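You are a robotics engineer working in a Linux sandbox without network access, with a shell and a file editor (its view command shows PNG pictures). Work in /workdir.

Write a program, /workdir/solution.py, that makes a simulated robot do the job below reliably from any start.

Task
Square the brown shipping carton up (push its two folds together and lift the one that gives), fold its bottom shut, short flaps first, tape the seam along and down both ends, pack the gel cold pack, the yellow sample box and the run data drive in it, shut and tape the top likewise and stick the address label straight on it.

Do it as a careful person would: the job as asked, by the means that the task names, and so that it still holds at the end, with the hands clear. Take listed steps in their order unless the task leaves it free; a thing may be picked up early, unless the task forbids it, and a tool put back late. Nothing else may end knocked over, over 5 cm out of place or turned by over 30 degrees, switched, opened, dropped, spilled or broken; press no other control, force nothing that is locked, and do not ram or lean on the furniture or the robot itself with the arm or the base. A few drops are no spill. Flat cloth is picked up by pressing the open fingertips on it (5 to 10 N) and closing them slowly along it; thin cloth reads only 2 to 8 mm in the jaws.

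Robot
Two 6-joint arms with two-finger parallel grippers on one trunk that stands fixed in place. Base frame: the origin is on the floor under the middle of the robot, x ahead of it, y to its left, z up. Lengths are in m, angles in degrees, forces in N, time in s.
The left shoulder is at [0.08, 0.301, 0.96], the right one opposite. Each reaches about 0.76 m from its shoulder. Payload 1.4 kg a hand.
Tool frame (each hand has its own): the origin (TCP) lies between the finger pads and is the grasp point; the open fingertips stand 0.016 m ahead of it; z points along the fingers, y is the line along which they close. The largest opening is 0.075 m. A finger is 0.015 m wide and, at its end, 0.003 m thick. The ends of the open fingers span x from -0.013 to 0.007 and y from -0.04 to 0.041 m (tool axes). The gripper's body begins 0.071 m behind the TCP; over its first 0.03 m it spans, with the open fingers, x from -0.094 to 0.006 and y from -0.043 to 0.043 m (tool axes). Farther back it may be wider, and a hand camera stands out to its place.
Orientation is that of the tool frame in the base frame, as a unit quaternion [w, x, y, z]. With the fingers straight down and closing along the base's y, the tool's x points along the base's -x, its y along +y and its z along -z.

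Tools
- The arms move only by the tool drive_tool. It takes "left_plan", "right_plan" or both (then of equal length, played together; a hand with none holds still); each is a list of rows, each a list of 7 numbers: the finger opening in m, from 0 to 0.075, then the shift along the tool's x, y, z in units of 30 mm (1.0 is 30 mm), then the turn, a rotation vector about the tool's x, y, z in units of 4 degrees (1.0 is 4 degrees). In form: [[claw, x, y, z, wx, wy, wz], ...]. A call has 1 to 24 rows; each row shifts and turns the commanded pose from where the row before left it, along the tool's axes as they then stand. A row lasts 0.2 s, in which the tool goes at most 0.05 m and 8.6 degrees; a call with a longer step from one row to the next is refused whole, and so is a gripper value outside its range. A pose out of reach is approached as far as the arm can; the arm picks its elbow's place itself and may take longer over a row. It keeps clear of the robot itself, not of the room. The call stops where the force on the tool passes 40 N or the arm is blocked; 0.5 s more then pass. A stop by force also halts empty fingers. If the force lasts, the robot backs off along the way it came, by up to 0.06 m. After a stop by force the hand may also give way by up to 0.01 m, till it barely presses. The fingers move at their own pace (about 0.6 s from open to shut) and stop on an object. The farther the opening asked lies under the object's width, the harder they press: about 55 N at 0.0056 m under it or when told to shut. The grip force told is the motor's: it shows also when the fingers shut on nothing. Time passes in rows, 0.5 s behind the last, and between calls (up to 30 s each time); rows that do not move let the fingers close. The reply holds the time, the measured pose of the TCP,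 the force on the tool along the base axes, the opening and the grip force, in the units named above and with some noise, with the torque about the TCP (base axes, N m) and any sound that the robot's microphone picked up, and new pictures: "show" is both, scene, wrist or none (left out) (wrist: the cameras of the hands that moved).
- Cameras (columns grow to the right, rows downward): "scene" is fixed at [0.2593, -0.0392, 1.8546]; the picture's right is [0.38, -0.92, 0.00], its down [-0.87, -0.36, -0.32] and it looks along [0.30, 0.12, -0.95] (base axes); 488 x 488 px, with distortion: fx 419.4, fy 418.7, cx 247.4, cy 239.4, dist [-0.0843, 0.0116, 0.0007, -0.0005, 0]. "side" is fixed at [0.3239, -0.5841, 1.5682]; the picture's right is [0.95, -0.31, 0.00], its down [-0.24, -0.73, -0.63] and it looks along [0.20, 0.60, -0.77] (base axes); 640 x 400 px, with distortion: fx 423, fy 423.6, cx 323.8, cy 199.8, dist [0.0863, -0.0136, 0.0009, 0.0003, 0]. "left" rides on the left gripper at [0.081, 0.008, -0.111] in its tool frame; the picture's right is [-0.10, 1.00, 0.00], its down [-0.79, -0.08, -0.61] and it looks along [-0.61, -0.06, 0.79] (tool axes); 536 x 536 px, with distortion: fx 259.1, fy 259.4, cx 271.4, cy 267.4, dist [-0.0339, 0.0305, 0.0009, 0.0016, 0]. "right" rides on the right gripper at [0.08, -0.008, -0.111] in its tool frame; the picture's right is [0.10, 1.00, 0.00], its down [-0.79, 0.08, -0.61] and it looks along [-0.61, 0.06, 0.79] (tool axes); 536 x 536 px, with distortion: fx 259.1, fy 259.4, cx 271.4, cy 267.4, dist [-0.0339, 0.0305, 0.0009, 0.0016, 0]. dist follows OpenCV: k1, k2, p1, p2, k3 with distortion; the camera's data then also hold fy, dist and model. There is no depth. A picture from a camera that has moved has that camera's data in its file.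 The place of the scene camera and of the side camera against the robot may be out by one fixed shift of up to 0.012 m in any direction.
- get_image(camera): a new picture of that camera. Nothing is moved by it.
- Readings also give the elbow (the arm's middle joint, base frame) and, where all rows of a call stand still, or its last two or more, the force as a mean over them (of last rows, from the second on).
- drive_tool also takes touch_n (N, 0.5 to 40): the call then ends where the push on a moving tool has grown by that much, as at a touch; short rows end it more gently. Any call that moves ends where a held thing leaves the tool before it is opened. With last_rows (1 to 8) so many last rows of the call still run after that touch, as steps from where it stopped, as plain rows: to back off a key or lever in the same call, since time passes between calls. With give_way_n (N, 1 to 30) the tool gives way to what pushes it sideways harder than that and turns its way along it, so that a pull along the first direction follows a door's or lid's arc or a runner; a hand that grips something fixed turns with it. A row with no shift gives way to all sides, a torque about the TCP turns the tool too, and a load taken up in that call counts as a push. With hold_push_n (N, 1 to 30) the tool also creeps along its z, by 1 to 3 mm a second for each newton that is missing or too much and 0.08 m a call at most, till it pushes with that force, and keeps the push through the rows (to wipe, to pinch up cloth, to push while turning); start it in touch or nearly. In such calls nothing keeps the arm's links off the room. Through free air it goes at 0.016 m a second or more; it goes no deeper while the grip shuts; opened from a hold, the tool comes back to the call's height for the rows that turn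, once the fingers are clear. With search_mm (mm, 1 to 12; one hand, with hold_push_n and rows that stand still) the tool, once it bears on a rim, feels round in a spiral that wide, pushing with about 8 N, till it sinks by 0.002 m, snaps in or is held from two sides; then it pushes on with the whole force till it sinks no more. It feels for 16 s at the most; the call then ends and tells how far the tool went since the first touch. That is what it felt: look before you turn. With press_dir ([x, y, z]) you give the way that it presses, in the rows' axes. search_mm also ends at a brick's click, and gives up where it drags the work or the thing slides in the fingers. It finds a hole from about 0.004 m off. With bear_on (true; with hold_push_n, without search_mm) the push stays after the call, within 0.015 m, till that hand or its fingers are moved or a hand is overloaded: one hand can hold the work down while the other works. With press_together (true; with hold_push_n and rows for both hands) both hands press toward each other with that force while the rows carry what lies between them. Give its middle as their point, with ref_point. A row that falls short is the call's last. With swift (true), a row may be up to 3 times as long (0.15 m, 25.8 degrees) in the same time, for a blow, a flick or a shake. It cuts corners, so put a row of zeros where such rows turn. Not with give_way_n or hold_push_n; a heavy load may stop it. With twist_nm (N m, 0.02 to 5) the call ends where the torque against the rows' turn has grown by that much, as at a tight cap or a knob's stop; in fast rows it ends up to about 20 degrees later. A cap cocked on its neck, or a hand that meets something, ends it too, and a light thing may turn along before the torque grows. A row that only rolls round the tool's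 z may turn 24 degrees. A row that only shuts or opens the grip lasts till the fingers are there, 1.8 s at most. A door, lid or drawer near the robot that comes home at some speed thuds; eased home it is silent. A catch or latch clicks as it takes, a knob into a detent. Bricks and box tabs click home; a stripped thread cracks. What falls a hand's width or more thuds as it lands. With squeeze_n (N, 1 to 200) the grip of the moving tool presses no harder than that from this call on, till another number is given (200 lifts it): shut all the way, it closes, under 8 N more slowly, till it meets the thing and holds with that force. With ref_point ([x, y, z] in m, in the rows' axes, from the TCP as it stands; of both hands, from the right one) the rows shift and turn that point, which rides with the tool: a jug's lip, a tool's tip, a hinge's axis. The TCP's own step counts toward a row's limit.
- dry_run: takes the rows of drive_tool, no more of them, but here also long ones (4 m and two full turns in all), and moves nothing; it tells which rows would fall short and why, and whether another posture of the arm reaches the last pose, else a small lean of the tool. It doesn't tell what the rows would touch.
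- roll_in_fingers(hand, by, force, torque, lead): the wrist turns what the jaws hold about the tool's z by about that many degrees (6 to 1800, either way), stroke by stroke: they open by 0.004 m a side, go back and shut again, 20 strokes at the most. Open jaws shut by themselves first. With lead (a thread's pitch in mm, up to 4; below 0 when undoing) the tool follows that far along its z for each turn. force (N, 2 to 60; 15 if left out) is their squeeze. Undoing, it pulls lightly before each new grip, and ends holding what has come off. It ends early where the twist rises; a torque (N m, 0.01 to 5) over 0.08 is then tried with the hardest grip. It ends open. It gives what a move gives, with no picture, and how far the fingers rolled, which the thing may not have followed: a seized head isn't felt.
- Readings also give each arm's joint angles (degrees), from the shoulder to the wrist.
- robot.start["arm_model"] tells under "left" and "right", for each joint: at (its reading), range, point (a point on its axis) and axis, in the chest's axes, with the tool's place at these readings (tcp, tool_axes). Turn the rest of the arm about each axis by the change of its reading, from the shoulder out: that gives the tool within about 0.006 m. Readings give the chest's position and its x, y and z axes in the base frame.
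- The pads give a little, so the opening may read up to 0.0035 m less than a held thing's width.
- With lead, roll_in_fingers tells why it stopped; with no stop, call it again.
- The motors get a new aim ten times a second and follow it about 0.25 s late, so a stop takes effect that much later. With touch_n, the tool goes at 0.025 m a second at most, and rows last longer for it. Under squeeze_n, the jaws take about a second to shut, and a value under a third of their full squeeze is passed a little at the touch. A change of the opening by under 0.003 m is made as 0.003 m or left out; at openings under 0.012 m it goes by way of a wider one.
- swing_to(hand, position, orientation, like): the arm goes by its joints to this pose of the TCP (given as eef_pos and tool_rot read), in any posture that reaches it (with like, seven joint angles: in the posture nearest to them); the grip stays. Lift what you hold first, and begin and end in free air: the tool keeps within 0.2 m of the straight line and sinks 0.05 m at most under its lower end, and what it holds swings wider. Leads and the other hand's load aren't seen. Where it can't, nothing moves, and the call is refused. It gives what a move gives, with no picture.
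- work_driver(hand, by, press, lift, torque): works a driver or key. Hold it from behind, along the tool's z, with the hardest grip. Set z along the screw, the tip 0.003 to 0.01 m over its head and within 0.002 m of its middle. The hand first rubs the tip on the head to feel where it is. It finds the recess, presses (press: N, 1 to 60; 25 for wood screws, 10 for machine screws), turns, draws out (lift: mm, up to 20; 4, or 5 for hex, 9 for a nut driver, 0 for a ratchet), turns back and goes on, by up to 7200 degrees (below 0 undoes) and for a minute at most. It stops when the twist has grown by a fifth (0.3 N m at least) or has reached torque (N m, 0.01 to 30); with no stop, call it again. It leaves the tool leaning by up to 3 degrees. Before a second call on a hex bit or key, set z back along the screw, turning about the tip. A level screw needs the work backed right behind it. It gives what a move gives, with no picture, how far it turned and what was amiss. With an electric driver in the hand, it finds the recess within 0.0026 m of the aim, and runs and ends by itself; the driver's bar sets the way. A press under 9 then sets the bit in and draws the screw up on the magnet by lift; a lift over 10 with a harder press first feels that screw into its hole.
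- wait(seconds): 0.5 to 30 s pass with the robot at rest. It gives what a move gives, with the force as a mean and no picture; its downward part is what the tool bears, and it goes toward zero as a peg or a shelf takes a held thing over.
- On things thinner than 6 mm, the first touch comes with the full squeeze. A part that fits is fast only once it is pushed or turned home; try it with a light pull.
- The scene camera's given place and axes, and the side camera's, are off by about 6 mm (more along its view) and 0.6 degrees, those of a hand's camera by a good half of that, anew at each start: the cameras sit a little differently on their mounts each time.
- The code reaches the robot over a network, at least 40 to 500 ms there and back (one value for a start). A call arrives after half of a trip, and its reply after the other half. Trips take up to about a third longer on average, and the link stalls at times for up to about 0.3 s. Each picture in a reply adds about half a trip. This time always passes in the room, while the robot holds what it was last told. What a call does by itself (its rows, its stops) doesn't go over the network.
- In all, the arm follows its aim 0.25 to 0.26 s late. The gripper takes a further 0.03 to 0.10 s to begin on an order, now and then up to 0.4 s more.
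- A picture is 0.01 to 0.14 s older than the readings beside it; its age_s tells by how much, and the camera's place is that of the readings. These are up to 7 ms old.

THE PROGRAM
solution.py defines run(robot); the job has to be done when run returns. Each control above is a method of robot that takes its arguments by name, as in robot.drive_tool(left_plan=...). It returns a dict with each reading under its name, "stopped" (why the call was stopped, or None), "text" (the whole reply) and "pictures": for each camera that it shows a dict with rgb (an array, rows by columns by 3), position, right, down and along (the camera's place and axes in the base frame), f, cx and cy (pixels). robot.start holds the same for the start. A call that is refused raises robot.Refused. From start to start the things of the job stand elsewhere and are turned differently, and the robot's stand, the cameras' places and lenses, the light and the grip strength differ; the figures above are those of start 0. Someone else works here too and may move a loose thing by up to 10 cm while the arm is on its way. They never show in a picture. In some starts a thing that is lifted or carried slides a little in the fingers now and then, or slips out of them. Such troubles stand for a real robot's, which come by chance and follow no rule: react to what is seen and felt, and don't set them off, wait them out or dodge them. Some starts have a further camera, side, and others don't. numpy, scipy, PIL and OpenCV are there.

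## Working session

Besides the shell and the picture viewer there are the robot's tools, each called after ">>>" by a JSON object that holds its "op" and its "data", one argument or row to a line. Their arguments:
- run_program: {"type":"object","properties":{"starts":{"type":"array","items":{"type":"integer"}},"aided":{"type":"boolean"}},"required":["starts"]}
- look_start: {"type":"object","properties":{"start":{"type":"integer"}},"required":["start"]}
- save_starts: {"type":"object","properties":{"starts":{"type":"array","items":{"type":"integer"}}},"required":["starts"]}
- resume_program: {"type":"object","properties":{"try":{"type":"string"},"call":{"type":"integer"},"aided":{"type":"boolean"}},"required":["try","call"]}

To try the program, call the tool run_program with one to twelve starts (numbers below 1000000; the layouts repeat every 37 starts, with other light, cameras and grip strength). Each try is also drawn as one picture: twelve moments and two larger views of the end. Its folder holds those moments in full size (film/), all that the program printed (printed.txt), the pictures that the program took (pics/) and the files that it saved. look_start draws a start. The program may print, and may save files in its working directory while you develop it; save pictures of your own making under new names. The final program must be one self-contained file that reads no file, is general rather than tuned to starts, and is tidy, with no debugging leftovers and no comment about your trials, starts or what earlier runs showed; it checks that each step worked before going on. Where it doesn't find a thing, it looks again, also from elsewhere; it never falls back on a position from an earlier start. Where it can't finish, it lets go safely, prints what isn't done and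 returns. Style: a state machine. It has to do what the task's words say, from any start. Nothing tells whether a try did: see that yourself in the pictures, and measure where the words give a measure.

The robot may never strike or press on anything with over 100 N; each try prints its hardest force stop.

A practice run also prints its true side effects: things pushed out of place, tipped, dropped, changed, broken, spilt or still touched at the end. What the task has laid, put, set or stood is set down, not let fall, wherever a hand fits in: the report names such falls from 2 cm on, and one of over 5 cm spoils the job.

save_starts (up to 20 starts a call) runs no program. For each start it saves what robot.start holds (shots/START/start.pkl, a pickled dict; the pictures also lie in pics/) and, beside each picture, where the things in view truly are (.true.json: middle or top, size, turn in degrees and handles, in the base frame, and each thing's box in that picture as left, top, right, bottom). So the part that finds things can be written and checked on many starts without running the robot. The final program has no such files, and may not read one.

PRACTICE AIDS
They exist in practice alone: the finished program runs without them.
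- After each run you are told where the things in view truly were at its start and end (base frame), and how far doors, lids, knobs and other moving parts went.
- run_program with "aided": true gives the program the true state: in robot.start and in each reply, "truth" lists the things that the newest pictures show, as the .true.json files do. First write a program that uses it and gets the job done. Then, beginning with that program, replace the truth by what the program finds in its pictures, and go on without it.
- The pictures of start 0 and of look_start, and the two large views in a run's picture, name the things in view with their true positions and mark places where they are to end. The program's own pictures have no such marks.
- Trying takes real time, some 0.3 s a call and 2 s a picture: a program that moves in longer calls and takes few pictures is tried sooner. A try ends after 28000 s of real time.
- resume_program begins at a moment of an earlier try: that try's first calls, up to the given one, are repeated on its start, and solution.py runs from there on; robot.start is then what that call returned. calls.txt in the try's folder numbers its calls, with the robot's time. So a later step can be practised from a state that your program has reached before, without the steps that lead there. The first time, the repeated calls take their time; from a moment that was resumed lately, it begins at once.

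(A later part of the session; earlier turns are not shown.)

View /workdir/v/a.png

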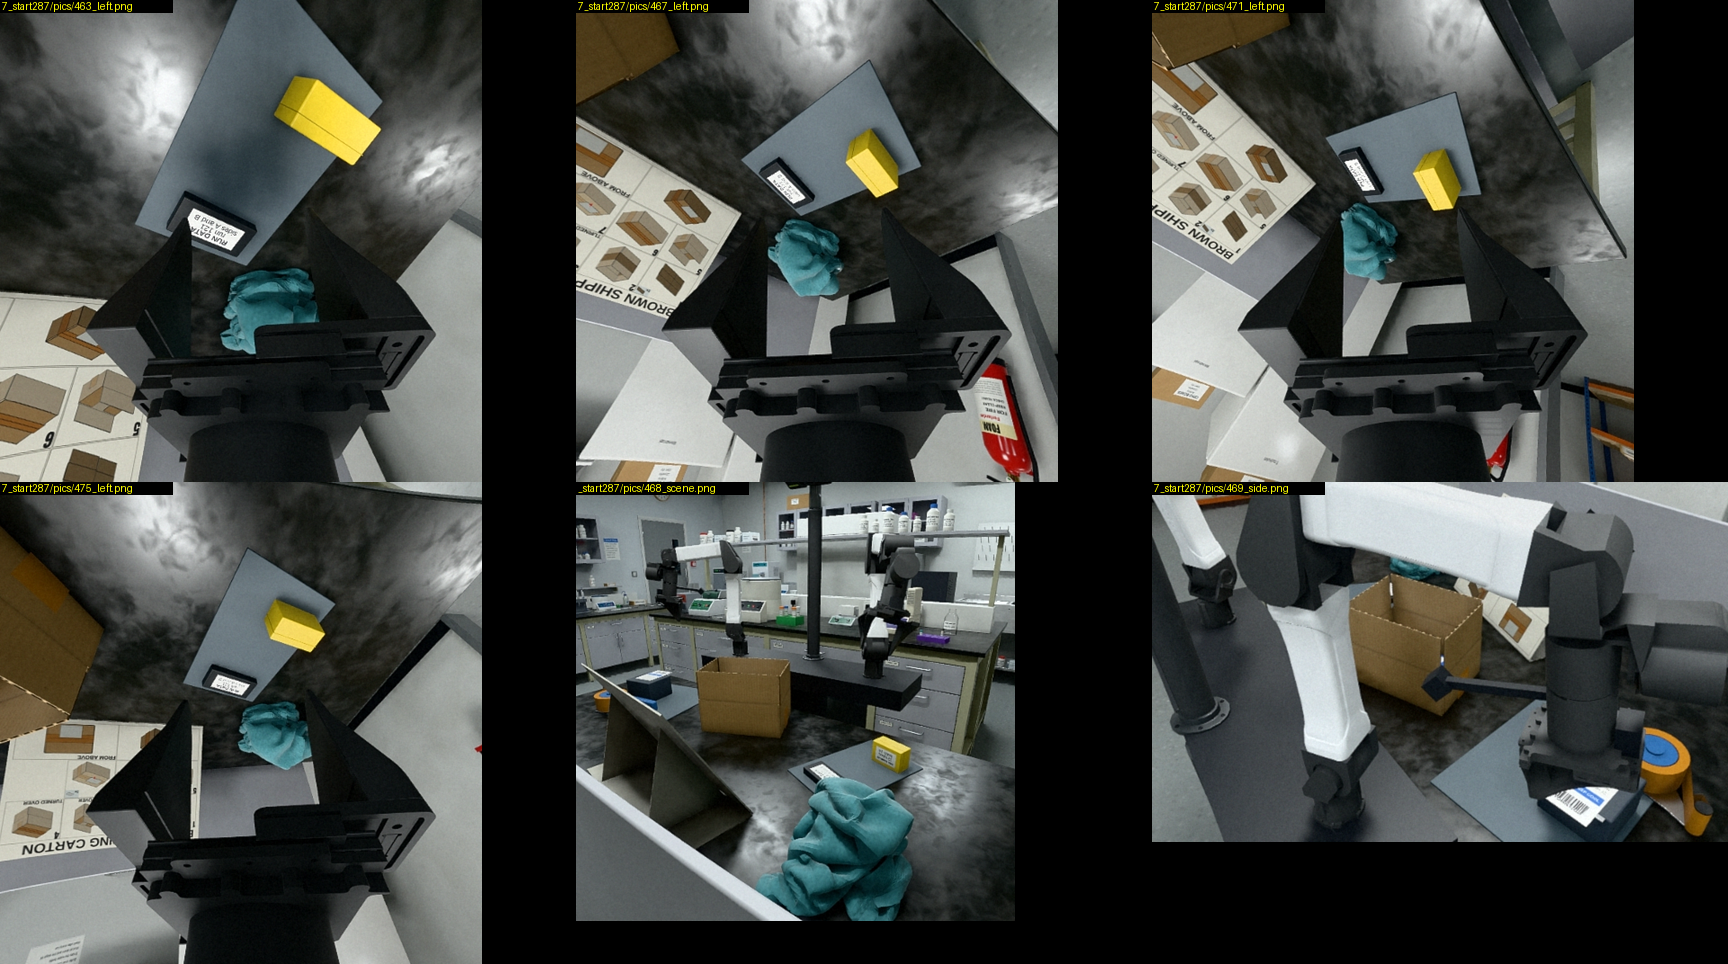

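```bash
cd /workdir && grep -n "BULK\|SIZES\|SHADES\|THINGS\|labelled_block\|tool board\|goods board" src/*.py plan.py | grep -v "^src/things\|^src/packer" | cut -c1-220; cat src/dev.py d.sh b.sh; sed -n '/^class Squarer/,/^class Folder/p' src/shaper.py
```

```text
src/bench.py:19:        self.room.swap(name, [(F @ pose(middle), size) for middle, size in BULK[name]])
src/bench.py:79:            sightings = (find(some, THINGS["flat carton"], vec(0.45, 0.1, 0), vec(0.25, 0.3, 70))
src/bench.py:102:                 (list(SIZES), ["left"], vec(0.45, 0.5, 0), vec(0.3, 0.3, 90)),
src/bench.py:108:                    F = find(fixed + near, THINGS[name], centre, span)
src/bench.py:117:        self.note("tool board", self.places["address label"])
src/bench.py:118:        self.note("goods board", self.places["yellow sample box"])
src/bench.py:136:                F = find(some, THINGS[name], centre, vec(*span))
src/bench.py:172:        marks, F = (card_marks(self.carton), on_table(self.carton.spot)) if name == "carton" else (THINGS[name].marks, self.places[name])
src/dev.py:26:    x = vec(*t['centre'][:2], t['yaw'] + (0 if n in SIZES else 90))
src/eyes.py:71:        names, (colour, panels), coupling = list(self.mount), THINGS["flat carton"].parts[0], both(base_per_zero)
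src/job.py:11:        self.to_do = ["square the carton up", "shut and tape its bottom", *("pack the " + name for name in SIZES),
src/job.py:132:        if len(self.packer.packed) == len(SIZES):
src/taper.py:32:        return np.array([rate(self.room, "right", stack, 0.05, touch=(), skip=("table", "tape gun", "tool board")) - abs(lean) / 60
src/taper.py:36:        """A place at the tool board, far from the work, where the gun can be held both ways."""
src/taper.py:37:        board = self.bench.places["tool board"]
src/taper.py:44:        value = np.minimum(value, self.bench.floor_room(spots, shape, 0, ("tape gun", "tool board")) / 0.02)
src/taper.py:80:        hub = apply(inv(grasp), THINGS["tape gun"].parts[0][1] - 0.034 * UP)
src/taper.py:146:        gaps = [self.room.distance(apply(F, GUN_BALLS[:, :3] + 0.034 * UP), ("table", "tool board", "tape gun")).min() for F in places]
plan.py:11:    b.note('tool board',b.places['address label']); b.note('goods board',b.places['yellow sample box']); b.brink=on_table((l['address label'][0]-.18,0,0)); b.note_carton(Tube(np.array(l['flat carton']),(2,)))


import pickle, time, base64, zlib, traceback
from PIL import Image
LOG = open('log.txt', 'w'); DEV = dict(n=0, pic=0, T={}, fresh={})
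def log(*a):
    print(*[np.round(x, 3).tolist() if isinstance(x, np.ndarray) else (round(float(x), 3) if isinstance(x, (float, np.floating)) else x) for x in a], file=LOG, flush=True)
_call = Arms.call
def call(s, name, **a):
    try: r = _call(s, name, **a)
    except s.robot.Refused as e: log('  >>refused', name, str(e)[:150]); raise
    DEV['n'] += 1
    for t in r.get('truth', []): k = t['name'].replace('brown shipping carton ', ''); DEV['T'][k] = t; DEV['fresh'][k] = DEV['n']
    extra = [l for l in r['text'].split('\n') if not l.startswith(('time', 'left_', 'right_', 'chest', 'stops so')) and 'allow a turn' not in l and l != 'heard: rip']
    if extra and name != 'get_image': log('  >>#%d' % DEV['n'], [e[:200] for e in extra])
    for c, p in (r.get('pictures') or {}).items():
        DEV['pic'] += 1; f = 'p%03d_%s' % (DEV['pic'], c); Image.fromarray(p['rgb']).save(f + '.png', compress_level=1)
        pickle.dump(dict({k: v for k, v in p.items() if k != 'rgb'}, r={k: v for k, v in s.reply.items() if k not in ('pictures', 'arm_model')}, T=DEV['T'], fresh=DEV['fresh'], n=DEV['n'], state=DEV.get('state'), faults=FAULTS, mount=DEV['job'].bench.eyes.mount, load=s.room.load), open(f + '.pkl', 'wb'))
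    return r
Arms.call = call
def true_spot(n):
    T = DEV['T']; k = {'flat carton': 'brown shipping carton', 'tape gun': 'blue tape gun', 'leaflet': 'carton leaflet'}.get(n, n)
    if k not in T or DEV['fresh'][k] < DEV['n'] - 4: return None
    t = T[k]
    if n == 'tape gun': return vec(*t['handles'][0][:2], heading(np.array(t['centre']) - t['handles'][0]) - 10.5)
    x = vec(*t['centre'][:2], t['yaw'] + (0 if n in SIZES else 90))
    return spot(on_table(x) @ pose((-0.091, 0, 0))) if n == 'leaflet' else x
def told(s, n, F):
    x, score, doubt, share = find.last; t = true_spot(n); e = None if t is None else vec(*(x - t)[:2] * 1000, wrap(x[2] - t[2], 180)).round()
    log('!! find' if F is None or (e is not None and np.abs(e).max() > 7) else 'find', n, 'p%d' % DEV['pic'], x, 'err', e, round(float(score), 2), round(float(share), 2), F is not None)
Bench.told = told

def true_carton():
    """(description, frame of the wall centre with x toward the top flaps)"""
    T = DEV['T']; f = lambda n: round(T[n]['now']) if n in T and DEV['fresh'][n] > DEV['n'] - 5 else None
    if 'back wall' not in T: return []
    c = T['brown shipping carton']; i = T.get('inside'); o = ['wall', f('back wall') and 180 - f('back wall')]
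    if c['centre'][2] < 0.76: o = ['front', vec(*c['centre'][:2], wrap(c['yaw'] + 90, 180))] + o
    elif i: o = ['in', vec(*i['top'], wrap(i['yaw'] + 90 - 30, 180) + 30), 'tilt', c.get('tilt')] + o
    for e in ('bottom', 'top'):
        a = [f('%s %s flap' % (n, e)) for n in ('left', 'right', 'front', 'back')]
        if any(a): o += [e[0], a]
    return o
def told_carton(s, c, share): log('SEE', 'p%d' % DEV['pic'], type(c).__name__, c.spot, np.round(c.angles), round(float(share), 2), 'sk', round(find_carton.askew * 57), '|', *true_carton())
def peek(s, tag, picture=True):
    a, B = s.arms, s.carton.frame
    if not DEV.get('peek') or DEV['state'] not in DEV['peek']: return
    if picture: a.call('get_image', camera=s.eyes.fixed[-1])
    log('  ', tag, *[x for k in SIDES for x in (k[0], (apply(inv(B), a.point(k)) * 1000).round(), (B[:3, :3].T @ a.spring(k)).round())], *(['p%d' % DEV['pic']] + true_carton() if picture else []))
Bench.told_carton, Bench.peek = told_carton, peek
def told_item(s, n):
    b = s.bench; b.eyes.look('left'); t = DEV['T'][n]; B = b.carton.frame
    log('item', n[:6], 'p%d' % DEV['pic'], (apply(inv(B), t['centre']) * 1000).round(), 'yaw', round(wrap(t['yaw'] - b.carton.spot[2] - 90, 180)), 'tilt', t.get('tilt'), t.get('foot_top_z'), 'tcp', (apply(inv(B), s.arms.at('left')[:3, 3]) * 1000).round(), s.arms.spring('left').round(), DEV['n'] - DEV['fresh'][n], *true_carton()[:2])
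def told_label(s, tag):
    b = s.bench; tag == 'true' or b.eyes.look(b.eyes.fixed[-1]); t = DEV['T']['address label']; B = b.carton.frame if tag not in ('pinched', 'out') else b.places['address label']
    log('label', tag, 'p%d' % DEV['pic'], (apply(inv(B), t['centre']) * 1000).round(), 'yaw', round(wrap(t['yaw'] - heading(B[:3, 0]), 90)), 'tilt', t.get('tilt'), 'tcp', (apply(inv(B), s.arms.at('right')[:3, 3]) * 1000).round(), s.arms.width('right'), s.arms.spring('right').round(), DEV['n'] - DEV['fresh']['address label'])
Packer.told, Labeller.told = told_item, told_label
def parts(job): return dict(job=job, bench=job.bench, arms=job.arms, room=job.bench.room, eyes=job.bench.eyes, **{k: v for k, v in vars(job).items() if k in ('gun', 'packer', 'labeller', 'taper')})
def plain(v): return not (hasattr(v, '__dict__') and not isinstance(v, (dict, tuple)))
def snapshot(job):
    d = {n: {k: (('@', type(v).__name__, tuple(v)) if isinstance(v, Carton) else v) for k, v in vars(o).items() if plain(v) and k not in ('reply', 'robot', 'views', 'entries')} for n, o in parts(job).items()}
    return pickle.dumps((d, FAULTS, {k: v for k, v in DEV.items() if k in ('n', 'pic', 'T', 'fresh', 'state')}))
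def restore(job, data):
    d, faults, dev = pickle.loads(data); FAULTS.update(faults); DEV.update(dev)
    for n, o in parts(job).items():
        for k, v in d.get(n, {}).items(): setattr(o, k, globals()[v[1]](*v[2]) if isinstance(v, tuple) and len(v) == 3 and isinstance(v[0], str) else v)
    return dev['state']
def dev_run(robot, saved=None, stop=(), peek=(), first=None, again=0, most=3):
    DEV['job'] = job = Job(robot); state = 'survey'; t0 = time.time()
    if saved: state = restore(job, zlib.decompress(base64.b64decode(saved)))
    state = first or state; DEV['peek'] = peek; DEV['again'] = again
    try:
        while state != 'done':
            DEV['state'] = state; open('s%04d_%s.pk' % (DEV['n'], state), 'wb').write(snapshot(job))
            log('STATE', state, '#%d' % DEV['n'], 'sim', round(job.arms.reply['time']), 'real', round(time.time() - t0), 'cpu', round(time.process_time()))
            if state in stop or job.visits[state] >= most + 3 * (state in ('square', 'take_gun', 'pack', 'short_flaps')): break
            state = job.step(state)
    except Exception: log('!! END', traceback.format_exc()[-500:])
    log('END', state, '#%d' % DEV['n'], 'real', round(time.time() - t0))
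#!/bin/bash
# d.sh [-r RUN@CALL] "python kwargs for dev_run"
cd /workdir; S=None
if [ "$1" = -r ]; then S=$(python3 -c "
import glob,zlib,base64;r,n='$2'.split('@');print(repr(base64.b64encode(zlib.compress(open(sorted(glob.glob('runs/%s*/s%04d_*.pk'%(r,int(n))),key=__import__('os').path.getmtime)[-1],'rb').read())).decode()))"); shift 2; fi
printf '\ndef run(robot): dev_run(robot, %s, %s)\n' "$S" "$1" > /tmp/run.py; ./b.sh $2 /tmp/run.py
#!/bin/sh
# b.sh [extra files]: dev build with logging
cd /workdir/src; cat $(cat order) dev.py > ../solution.py; cd ..; [ $# -gt 0 ] && cat "$@" >> solution.py; python3 -m py_compile solution.py
class Squarer:
    """Opens the flat carton into a square tube."""

    SQUEEZE = ((9, 0), (15, 0.003), (21, 0.013), (22, 0.018), (20, 0.027), (17, 0.04), (13, 0.06), (9, 0.09), (5, 0.12))
    LEAN = {"left": 18, "right": -2}
    DRAG = {"left": vec(-0.03, 0.05, 0.009), "right": vec(-0.03, -0.17, 0.011)}

    def __init__(self, bench):
        self.bench, self.arms = bench, bench.arms

    @staticmethod
    def finger(side, y, z, lean):
        return tip_at((0, y, z), rx(-SIGN[side] * lean) @ ry(172 - 100 * z))

    @staticmethod
    def shift(angle):
        return np.interp(angle, (48, 110), (0, 0.16))

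    def arc(self, side, angle):
        """The right hand turns its wall up while the left one, just off the table, pushes the carton along under it."""
        if side == "left":
            return self.finger(side, 0.123 - self.shift(angle), 0.013, max(10, angle - 62))
        return self.finger(side, -0.121 - 0.16 * cos(angle) - self.shift(angle), 0.16 * sin(angle), 0.4 * angle - 5)

    def opened(self, x):
        return Tube(spot(on_table(x) @ pose((0, -self.shift(122), 0))), (58,))

    def ratings(self, spots):
        """How well the hands get at both folds of the flat carton at each spot."""
        keys = {"left": [self.finger("left", 0.137, 0, self.LEAN["left"]), self.arc("left", 85), self.arc("left", 122)],
                "right": [self.finger("right", -0.307, 0, self.LEAN["right"]), self.arc("right", 80), self.arc("right", 122)]}
        values = [rate(self.bench.room, side, [frames(spots) @ T for T in keys[side]], 0.0, touch=(), skip=("table", "carton"))
                  for side in SIDES]
        free = self.bench.floor_room(spots, around(rectangle(-0.137, 0.137, -0.29, 0.12, 0), 8), 0.05)
        return np.min([*values, free / 0.015], 0)

    def make_room(self):
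        spots, here = stations(range(-24, 33, 4)), self.bench.carton.spot
        goal, best = best_spot(spots, self.ratings(spots), np.linalg.norm((spots - here) / (0.8, 0.8, 200), axis=1),
                               lambda x: self.plan_bend(self.opened(x))[0])
        log('flat to', here, goal, best) #D
        for share in (0.7, 0.45, 0.2):
            here = self.bench.carton.spot
            value = min(self.ratings(here[None])[0], self.plan_bend(self.opened(here))[0])
            if value > share * min(best, 0.8) or (np.abs(here - goal) < (0.008, 0.008, 3)).all():
                return
            self.drag(Tube(goal, (2,)))

    def drag(self, goal):
        """Slide the flat carton under two fingertips."""
        arms, carton = self.arms, self.bench.carton
        above = (0.03 + 0.172 * sin(carton.angles[0])) * UP
        touches = both(lambda side: [flat.touch(self.DRAG[side], UP) for flat in (goal._replace(spot=carton.spot), goal)])
        R, value = attitudes(arms, touches, end_on)
        needs(value, "move the flat carton")

        def stroke(side):
            start, end = (touch.pose(R[side]) for touch in touches[side])
            way = (end - start)[:3, 3] / (np.linalg.norm(end - start) + 0.003)
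            end = moved(end, 0.003 * way)
            return [start, (start, -8 * UP), (start, 4 * way - 8 * UP), (end, 4 * way - 8 * UP), end, moved(end, above)]

        arms.claw = both(lambda side: 0.0)
        self.bench.approach(both(lambda side: moved(stroke(side)[0], above)))
        arms.move(both(stroke), 0.009)
        self.bench.note_carton(goal)
        self.bench.see_carton()

    def hand(self, side, T, inward=0.0, down=0.0):
        F = self.bench.carton.frame
        return F @ T, F[:3, :3] @ vec(0, -SIGN[side] * inward, -down)

    def open(self, vigour):
        """Push the two folds together and lift the right one; if it gives, turn its wall on past upright."""
        arms, flat = self.arms, self.bench.carton
        gape = max(0.0, 0.172 * sin(flat.angles[0]) - 0.013)

        def at_folds(z, force=0.0, gap=0.0, rise=0.0):
            y = -0.123 - math.sqrt(0.17 ** 2 - (z + 0.006) ** 2)
            down = (0, 0) if rise else (3 + 3 * (not gap), -0.5 if z else 2.5)
            return {"left": self.hand("left", self.finger("left", 0.123 + gap, rise, self.LEAN["left"]), 0.9 * force, down[0]),
                    "right": self.hand("right", self.finger("right", y - gap, z + rise, self.LEAN["right"] + 175 * z), force, down[1])}

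        arms.claw = both(lambda side: 0.0)
        self.bench.approach({side: T for side, (T, _) in at_folds(gape, 0, 0.008, 0.08).items()})
        arms.settle({side: T for side, (T, _) in at_folds(gape, 0, 0.008, 0.03).items()})
        arms.move(at_folds(gape, 0, 0.012), 0.006)
        for force, z in self.SQUEEZE:
            z += gape * (1 - z / 0.12)
            arms.move(at_folds(z, vigour * min(force, 1 / (z + 0.015))), 0.01, 2)
            self.bench.peek((force, z), False) #D
        if np.linalg.norm(arms.point("left") - arms.point("right")) < 0.4:
            self.turn_up()
        else:
            arms.move(both(lambda side: [at_folds(*stage)[side] for stage in ((0.05,), (0.005,), (0, 0, 0.012, 0.01), (0, 0, 0.012, 0.08))]), 0.01)
        return self.bench.see_carton(self.opened(flat.spot), flat, flat._replace(angles=(30,)))

    def turn_up(self):
        arms, flat = self.arms, self.bench.carton
        arms.move({"left": self.hand("left", self.arc("left", 0), 2)}, 0.004)
        for angle in (55, 70, 85, 100, 110, 122):
            arms.move(both(lambda side: self.hand(side, self.arc(side, angle), 2.5)), 0.01, 4)
            self.bench.peek(angle, angle in (70, 122)) #D
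            if np.linalg.norm(arms.spring("left")) > 18:
                break
        shift = self.shift(angle)
        back = [self.finger("right", -0.13 - 0.15 * cos(a) - shift, 0.15 * sin(a), 0.4 * angle - 5) for a in np.linspace(angle - 15, 50, 4)]
        arms.move({"right": [flat.frame @ T for T in (*back, self.finger("right", -0.27 - shift, 0.19, 30))]}, 0.012)
        arms.move({"left": [flat.frame @ moved(self.arc("left", angle), (0, 0.035, 0.015)), flat.frame @ self.finger("left", 0.19 - shift, 0.12, 30)]})
        self.bench.note_carton(self.opened(flat.spot))

    def plan_bend(self, tube):
        """The left hand pins the front wall by its flap; the right one pushes the right wall over."""
        def touch(side, angle):
            bent, normal = tube._replace(angles=(angle,)), vec(0, -sin(angle), -cos(angle))
            if side == "left":
                return bent.touch(vec(-0.121, np.interp(tube.spot[2], (5, 18), (0.01, -0.04)), 0.004), UP)
            point = vec(-0.012, -0.121 - 0.14 * cos(angle), 0.002 + 0.14 * sin(angle)) + 0.002 * normal
            return bent.touch(point, normal, rot(tube.frame[:3, 0], -0.4 * (angle - 90)))

        start = tube.angles[0]
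        R, value = attitudes(self.arms, both(lambda side: [touch(side, start).off(0.025), touch(side, start), touch(side, 135)]))
        return value, lambda side, angle, push=0.0, gap=0.0: touch(side, angle).off(gap).pressed(R[side], push)

    def bend(self):
        """Bend the walls' creases well past square, so that they spring back to it."""
        arms, start = self.arms, self.bench.carton.angles[0]
        value, hand = self.plan_bend(self.bench.carton)
        needs(value, "square the carton")
        arms.claw = both(lambda side: 0.0)
        self.bench.approach(both(lambda side: hand(side, start, gap=0.03)[0]))
        arms.settle({"left": hand("left", start, gap=0.015)[0]})
        pin, force = hand("left", start, 16)
        arms.move({"left": [pin, (pin, force), (pin, force - 2 * self.bench.carton.frame[:3, 1])]}, 0.01)
        self.bench.peek('pinned'); log(arms.force('left')) #D
        arms.move({"right": [hand("right", angle, 3) for angle in np.linspace(start, 145, 7)]}, 0.012)
        arms.hold(np.interp(start, (70, 85), (4, 1.5)))
        self.bench.peek('bent') #D
        arms.move({"right": [hand("right", angle, gap=0.015) for angle in (135, 120, 105, 90, 75)]}, 0.015)
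        arms.move({"left": [hand("left", start), hand("left", start, gap=0.03)]}, 0.012)
        self.bench.note_carton(self.bench.carton._replace(angles=(85,)))
        return self.bench.see_carton()


class Folder:
```

```bash
cd /workdir && cat src/touch.py src/rig.py
```

```text
TIP_CORNERS = np.array([(x, y, 0.016) for x in (-0.009, 0.006) for y in (-0.003, 0.003)])
ATTITUDES = np.array([aim(yaw, pitch) @ rz(roll) for pitch in range(0, 101, 10)
                      for yaw in np.arange(-180, 180, 12 / max(sin(pitch), 1 / 30)) for roll in range(0, 360, 20)])


def poses(points, R):
    T = np.tile(np.eye(4), (len(R), 1, 1))
    T[:, :3, :3], T[:, :3, 3] = R, points
    return T


def touching(R, point, normal):
    """Tool poses, one for each orientation, that have the foremost corner of the shut fingers on a surface."""
    corners = TIP_CORNERS @ R.transpose(0, 2, 1)
    depth = -corners @ normal
    weight = np.exp((depth - depth.max(1, keepdims=True)) / 0.001)
    return poses(point - (corners * weight[..., None]).sum(1) / weight.sum(1, keepdims=True), R)


class Touch:
    """A place for the fingertips on a surface, with the carton's blocks then and how the hand has turned by then."""

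    def __init__(self, point, normal, blocks=None, turn=np.eye(3)):
        self.point, self.normal, self.blocks, self.turn = point, unit(normal), blocks, turn

    def off(self, gap):
        return Touch(self.point + gap * self.normal, self.normal, self.blocks, self.turn)

    def poses(self, R):
        return touching(self.turn @ R, self.point, self.normal)

    def pose(self, R):
        return self.poses(R[None])[0]

    def pressed(self, R, push, lift=0.0):
        return self.pose(R), lift * UP - push * self.normal


def rate(room, side, stacks, opening, blocks=None, others=None, touch=("carton",), skip=()):
    """For each candidate, how well the arm takes all of its poses: 1 with ample reach and room, below 0 not at all."""
    kept = room.blocks
    solved = [ik_rows(side, T) for T in stacks]
    value = np.min([margin for _, margin in solved], 0) / 15
    for i, (Q, _) in enumerate(solved):
        alive = value > min(0.0, value.max() - 0.3)
        if blocks and blocks[i]:
            room.swap("carton", blocks[i])
        gap = room.clearance(side, Q[alive], opening, others[i] if others else None, skip, touch)
        value[alive] = np.minimum(value[alive], gap / 0.02)
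        value[~alive] -= 1
    room.blocks = kept
    return np.minimum(value, 1)


def anyhow(x, y, z):
    return z > -0.1


def to_the_last(x, y, z):
    """At the last touch the slanting backs of the fingers are still clear of the surface."""
    return (z > -0.1) & (z[-1] > np.maximum(-x[-1], 0) + 0.22)


def end_on(x, y, z):
    """The soft ends of the fingers bear: they take card along, but creep under a lasting load."""
    return (z > 0.7) & (np.abs(y) < 0.2)


def cornered(x, y, z):
    """A hard corner of a finger bears: it has less friction, but doesn't creep."""
    return (np.abs(y) > 0.9 * z) & (np.abs(y) < 1.38 * z) & (np.abs(x) > 0.2)


def cornered_at_first(x, y, z):
    return cornered(x[:3], y[:3], z[:3]).all(0) & (z > 0.1)


def candidates(room, side, touches, now, manner, others=None):
    """The orientations in which the shut fingers best follow these touches, best first, with ratings and likings."""
    facing = np.array([-t.normal @ t.turn @ ATTITUDES for t in touches])
    usable = manner(*facing.transpose(2, 0, 1)).all(0)
    R, square = ATTITUDES[usable], facing[:, usable, 2].min(0)
    value = rate(room, side, [t.poses(R) for t in touches], 0.0, [t.blocks for t in touches], others, ("carton", "table"))
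    liking = 0.6 * np.minimum(square, 0.7) + 0.05 * np.einsum("nij,ij->n", R, now)
    order = np.argsort(-value - liking)
    kept = np.r_[order[:16], order[16:80:4], order[80:272:12]]
    return R[kept], value[kept], liking[kept]


def attitudes(arms, touches, manner=anyhow):
    """An orientation for each hand, with the two arms clear of each other, and their rating."""
    R, value, liking = zip(*(candidates(arms.room, side, touches[side], arms.at(side)[:3, :3], manner) for side in SIDES))
    value = np.minimum.outer(*value)
    for pair in zip(*(touches[side] for side in SIDES)):
        (a, a_radii), (b, b_radii) = (shy(arms.room.balls(side, ik_rows(side, touch.poses(some))[0], 0.0))
                                      for side, touch, some in zip(SIDES, pair, R))
        gaps = apart((np.repeat(a, len(b), 0), a_radii), (np.tile(b, (len(a), 1, 1)), b_radii))
        value = np.minimum(value, gaps.reshape(value.shape) / 0.02)
    i, j = np.unravel_index(np.argmax(1.5 * value + np.add.outer(*liking)), value.shape)
    return {"left": R[0][i], "right": R[1][j]}, value[i, j]


def best_spot(spots, limits, costs, rating, patience=45):
    """The spot whose rating less its cost is highest, and that rating. Ratings take time; each is capped by its limit."""
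    bounds, rated = np.minimum(limits, 0.8), {}
    for _ in range(patience):
        i = np.argmax(bounds - costs)
        if i in rated:
            break
        value = rating(spots[i])
        rated[i] = min(value, limits[i])
        bounds = np.minimum(bounds, max(value, -1) + np.linalg.norm((spots - spots[i]) / (0.04, 0.03, 10), axis=1))
    i = max(rated, key=lambda i: min(rated[i], 0.8) - costs[i])
    return spots[i], rated[i]


def grid(*ranges):
    return np.stack(np.meshgrid(*ranges), -1).reshape(-1, len(ranges)).astype(float)


class GiveUp(Exception):
    """The job can't be carried on."""


    """A step has to be begun anew."""


def read_pose(reply, side):
    w, x, y, z = reply[side + "_tool_rot"]
    return pose(reply[side + "_eef_pos"], Rotation.from_quat([x, y, z, w]).as_matrix())


def other_side(side):
    return SIDES[side == "left"]


def both(make):
    return {side: make(side) for side in SIDES}


def aside(side):
    return pose((0.2, 0.52 * SIGN[side], 1.02), aim(60 * SIGN[side], 10))


def paces(A, B, step, turn):
    """In how many steps of at most this length and turn one pose is reached from the other."""
    D = inv(A) @ B
    return max(1, math.ceil(max(np.linalg.norm(D[:3, 3]) / step, angle_of(D[:3, :3]) / turn) - 1e-6))


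class Arms:
    """Moves both arms through poses in the base frame, allowing for their softness and friction."""

    def __init__(self, robot, room):
        self.robot, self.room, self.reply = robot, room, robot.start
        self.told, self.sent = both(self.joints), both(lambda side: read_pose(self.reply, side))
        self.claw = both(lambda side: 0.075)
        self.tip = both(lambda side: TIP)
        self.weight = both(lambda side: (0.0, TIP))
        self.lead = both(lambda side: np.zeros(6))
        self.trim = both(lambda side: np.zeros(6))
        self.unsure = set()
        self.heard = []

    def at(self, side):
        return fk(side, self.joints(side))

    def aimed(self, side):
        return fk(side, self.told[side])

    def force(self, side):
        return np.array(self.reply[side + "_wrist_force"], float)

    def width(self, side):
        return self.reply[side + "_grip_width"]

    def joints(self, side):
        return np.delete(self.reply[side + "_joint angles"], 2)

    def balls(self, side):
        return self.room.balls(side, self.joints(side), self.width(side))

    def point(self, side, T=None):
        """Where the working point of a hand is: the fingers' ends or the tip of what it holds."""
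        return apply(self.at(side) if T is None else T, self.tip[side])

    def carry(self, side, balls=(), weight=0.0, middle=TIP, tip=TIP):
        """Note what a hand holds, in its tool frame."""
        self.room.load[side] = np.reshape(balls, (-1, 4))
        self.weight[side], self.tip[side] = (weight, middle), tip

    def emptied(self, side):
        return self.weight[side][0] > 0 and self.width(side) < 0.012

    def call(self, name, **arguments):
        reply = getattr(self.robot, name)(**arguments)
        self.heard += [line for line in reply["text"].split("\n") if "heard" in line]
        if name != "get_image":
            self.reply = reply
        return reply

    def past_friction(self, side, q):
        """A command, led on by the dead band of each joint in the way that the joint turns."""
        band = STICTION * (1 + 0.12 * self.weight[side][0])
        self.lead[side] = np.clip(self.lead[side] + 2 * (q - self.told[side]), -band, band)
        self.told[side] = q
        return fk(side, np.clip(q + self.lead[side], Q_LOW + vec(0, 0, 24, 0, 0, 0), Q_HIGH), AS_READ)

    def row(self, side, T):
        step, self.sent[side] = inv(self.sent[side]) @ T, T
        return [float(v) for v in (self.claw[side], *(step[:3, 3] / 0.03), *(np.degrees(rotvec(step[:3, :3])) / 4))]

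    def note_halt(self, sides, marks):
        """A row that fell just short stays the command, with its push; otherwise the command is where the hands are."""
        shortfall = re.search(r"\(row (\d+):[^)]*?short by ([\d.]+) m", self.reply["text"])
        if shortfall and float(shortfall[2]) < 0.013 and not self.reply["stopped"]:
            self.told, self.sent = marks[int(shortfall[1]) - 1]
        else:
            for side in sides:
                self.told[side], self.sent[side] = self.joints(side), read_pose(self.reply, side)
        self.unsure.update(SIDES)

    def play(self, paths, **options):
        """One row for each set of joint angles. False if the arms were stopped or fell short."""
        rows, marks = {side: [] for side in paths}, []
        for i in range(max(len(path) for path in paths.values())):
            legs = {side: (self.sent[side], self.past_friction(side, path[min(i, len(path) - 1)]))
                    for side, path in paths.items()}
            count = max(paces(a, b, 0.0495, 8.5) for a, b in legs.values())
            for k in range(count):
                for side, (a, b) in legs.items():
                    rows[side].append(self.row(side, blend(a, b, (k + 1) / count)))
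                marks.append((dict(self.told), dict(self.sent)))
        for first in range(0, len(marks), 24):
            reply = self.call("drive_tool", **{side + "_plan": rows[side][first:first + 24] for side in rows}, **options)
            short = reply["stopped"] or "out of reach" in reply["text"]
            if short:
                self.note_halt(paths, marks[first:])
            if "left the tool" in reply["text"] and any(weight for weight, _ in self.weight.values()):
                self.hold(1.5)
            if any(map(self.emptied, SIDES)):
                raise Again("a thing has slipped out of the fingers")
            if short:
                return False
        return True

    def braced(self, side, q, force=(0, 0, 0)):
        """What to tell the soft joints so that they stand at q with their load, the working point pushing with a force."""
        (weight, middle), T = self.weight[side], fk(side, q)
        loads = [(np.asarray(force, float), self.point(side, T)), (weight * UP, apply(T, middle))]
        wrench = sum(np.r_[f, np.cross(p - T[:3, 3], f)] for f, p in loads)
        return q + self.trim[side] + np.degrees(jacobian(side, q).T @ wrench / STIFFNESS)

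    def command(self, side, T, force=(0, 0, 0)):
        return fk(side, self.braced(side, ik(side, T)[0], force))

    def move(self, targets, step=0.02, turn=6.0, **options):
        """Straight through a pose or a list of poses for each hand, keeping pace; a pose may come with a force."""
        stages = {side: [self.command(side, *(t if isinstance(t, tuple) else (t,))) for t in (T if isinstance(T, list) else [T])]
                  for side, T in targets.items()}
        paths = {side: [self.aimed(side)] for side in stages}
        for i in range(max(len(poses) for poses in stages.values())):
            legs = {side: (paths[side][-1], poses[min(i, len(poses) - 1)]) for side, poses in stages.items()}
            count = max(paces(a, b, step, turn) for a, b in legs.values())
            for side, (a, b) in legs.items():
                paths[side] += [blend(a, b, (k + 1) / count) for k in range(count)]
        arrived = self.play({side: ik_rows(side, np.array(path[1:]))[0] for side, path in paths.items()}, **options)
        if not arrived and any(words in self.reply["text"] for words in ("passed its limit", "was blocked")):
            raise Again("a hand met something hard")
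        return arrived

    def left_over(self, targets):
        return {side: self.point(side, T) - self.point(side) for side, T in targets.items()}

    def settle(self, targets, within=0.003, tries=2):
        """In free air, bring the hands to these poses as the readings have them."""
        self.move(targets)
        for _ in range(tries):
            astray = {side: targets[side] for side, v in self.left_over(targets).items() if np.linalg.norm(v) > within}
            if not astray:
                break
            for side, T in astray.items():
                self.trim[side] += 0.8 * np.clip(ik(side, T)[0] - self.joints(side), -3, 3)
            self.move(astray)

    def spring(self, side):
        """The force with which the working point bears on things, judged by how far the joints lag."""
        q = self.joints(side)
        free = self.braced(side, q)
        give = np.array([self.braced(side, q, f) - free for f in np.eye(3)]) / STICTION
        return np.linalg.solve(give @ give.T + 0.005 * np.eye(3), give @ ((self.told[side] - free) / STICTION))

    def softness(self, side, way):
        """How far the working point yields along a way for each newton."""
        q = self.joints(side)
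        return np.radians(self.braced(side, q, way) - self.braced(side, q)) ** 2 @ STIFFNESS

    def push(self, targets, ways, least, most, step=0.012):
        """Toward a pose for each hand, its push along a way kept between two forces. Gives the way left to go."""
        stages = {}
        for side, T in targets.items():
            way = unit(ways[side])
            push, soft = np.clip(self.spring(side) @ way, least, most), self.softness(side, way)
            ahead = self.left_over(targets)[side] @ way
            stages[side] = moved(T, way * (np.clip(ahead, (least - push) * soft, (most - push) * soft) - ahead)), push * way
        self.move(stages, step)
        return {side: v @ unit(ways[side]) for side, v in self.left_over(targets).items()}

    def follow(self, targets, most):
        """To a pose for each hand, keeping up the force that it meets, to a limit. Gives the longest way left."""
        forces = {side: self.spring(side) for side in targets}
        self.move({side: (targets[side], f * min(1, most / (np.linalg.norm(f) + 1e-9))) for side, f in forces.items()}, 0.012)
        return max(np.linalg.norm(v) for v in self.left_over(targets).values())

    def relax(self, *sides):
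        self.move({side: self.at(side) for side in sides}, 0.012)

    def hold(self, seconds):
        self.call("wait", seconds=max(0.5, seconds))

    def grip(self, side, opening, **options):
        self.claw[side] = opening
        return self.play({side: [self.told[side]]}, **options)

    def anchor(self, side):
        """After a stop the commanded pose is known only roughly: set it afresh, in free air."""
        q = np.clip(ik(side, self.sent[side], AS_READ)[0], Q_LOW + 1, Q_HIGH - 1)
        T = fk(side, q, AS_READ)
        x, y, z, w = Rotation.from_matrix(T[:3, :3]).as_quat()
        try:
            self.call("swing_to", hand=side, position=T[:3, 3].tolist(), orientation=[w, x, y, z],
                      like=np.insert(q, 2, 0).tolist())
        except self.robot.Refused:
            return
        self.sent[side] = T
        self.unsure.discard(side)

    def route(self, side, goal, speed):
        start = np.clip(self.joints(side), Q_LOW, Q_HIGH)
        opening = max(self.claw[side], self.width(side))
        nodes = self.room.route(side, start, ik(side, goal)[0], opening, self.balls(other_side(side)))
        if nodes is None:
            return None
        Q = np.vstack([np.linspace(a, b, int(np.abs(b - a).max() / 0.5) + 2) for a, b in zip(nodes, nodes[1:])])
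        T = arm_points(side, Q)[4]
        turns = np.degrees(np.linalg.norm(rotvec(T[1:, :3, :3] @ T[:-1, :3, :3].transpose(0, 2, 1)), axis=1))
        effort = np.maximum.reduce([np.linalg.norm(np.diff(T[:, :3, 3], axis=0), axis=1) / 0.042, turns / 7.2,
                                    np.abs(np.diff(Q, axis=0)).max(1) / 10])
        gone = np.r_[0, np.cumsum(effort * (1 + 0.1 * self.weight[side][0]) / speed + 1e-9)]
        strides = np.minimum(1, 0.3 * np.arange(math.ceil(gone[-1] + 1.2), 0, -1))
        marks = gone[-1] * np.cumsum(strides) / strides.sum()
        return np.column_stack([np.interp(marks, gone, Q[:, j]) for j in range(6)])

    def go(self, targets, speed=1.0):
        """Through free air to a pose for each hand, round whatever is in the way; an arm makes way for the other."""
        stuck = self.travel(targets, speed)
        if stuck:
            log('!! making way for', stuck) #D
            other = other_side(stuck)
            if any(self.travel(some, speed) for some in ({other: aside(other)}, {stuck: targets[stuck]}, targets)):
                raise Again("there is no free way for the %s arm" % stuck)

    def travel(self, targets, speed):
        """Gives an arm for which there is no way, if any."""
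        targets, stops = dict(targets), 0
        while targets:
            routes = {side: self.route(side, T, speed) for side, T in targets.items()}
            routes = {side: Q for side, Q in routes.items() if Q is not None}
            if not routes:
                return min(targets)
            if len(routes) == 2:
                count = max(len(Q) for Q in routes.values())
                left, right = (routes[side][np.minimum(np.arange(count), len(routes[side]) - 1)] for side in SIDES)
                moving = self.room.balls("right", right, self.claw["right"])
                if self.room.clearance("left", left, self.claw["left"], moving, skip=("",)).min() < 0.02 or stops:
                    del routes[SIDES[stops - 1]]
            for side in routes:
                self.trim[side] = np.zeros(6)
            arrived = self.play({side: [self.braced(side, q) for q in Q] for side, Q in routes.items()})
            if not arrived and any(paces(self.at(side), targets[side], 0.02, 6) > 1 for side in routes):
                stops, speed = stops + 1, speed * 0.6
                if stops == 3:
                    raise Again("an arm was stopped on its way")
                continue
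            for side in routes:
                del targets[side]
                if side in self.unsure:
                    self.anchor(side)
        return None
```

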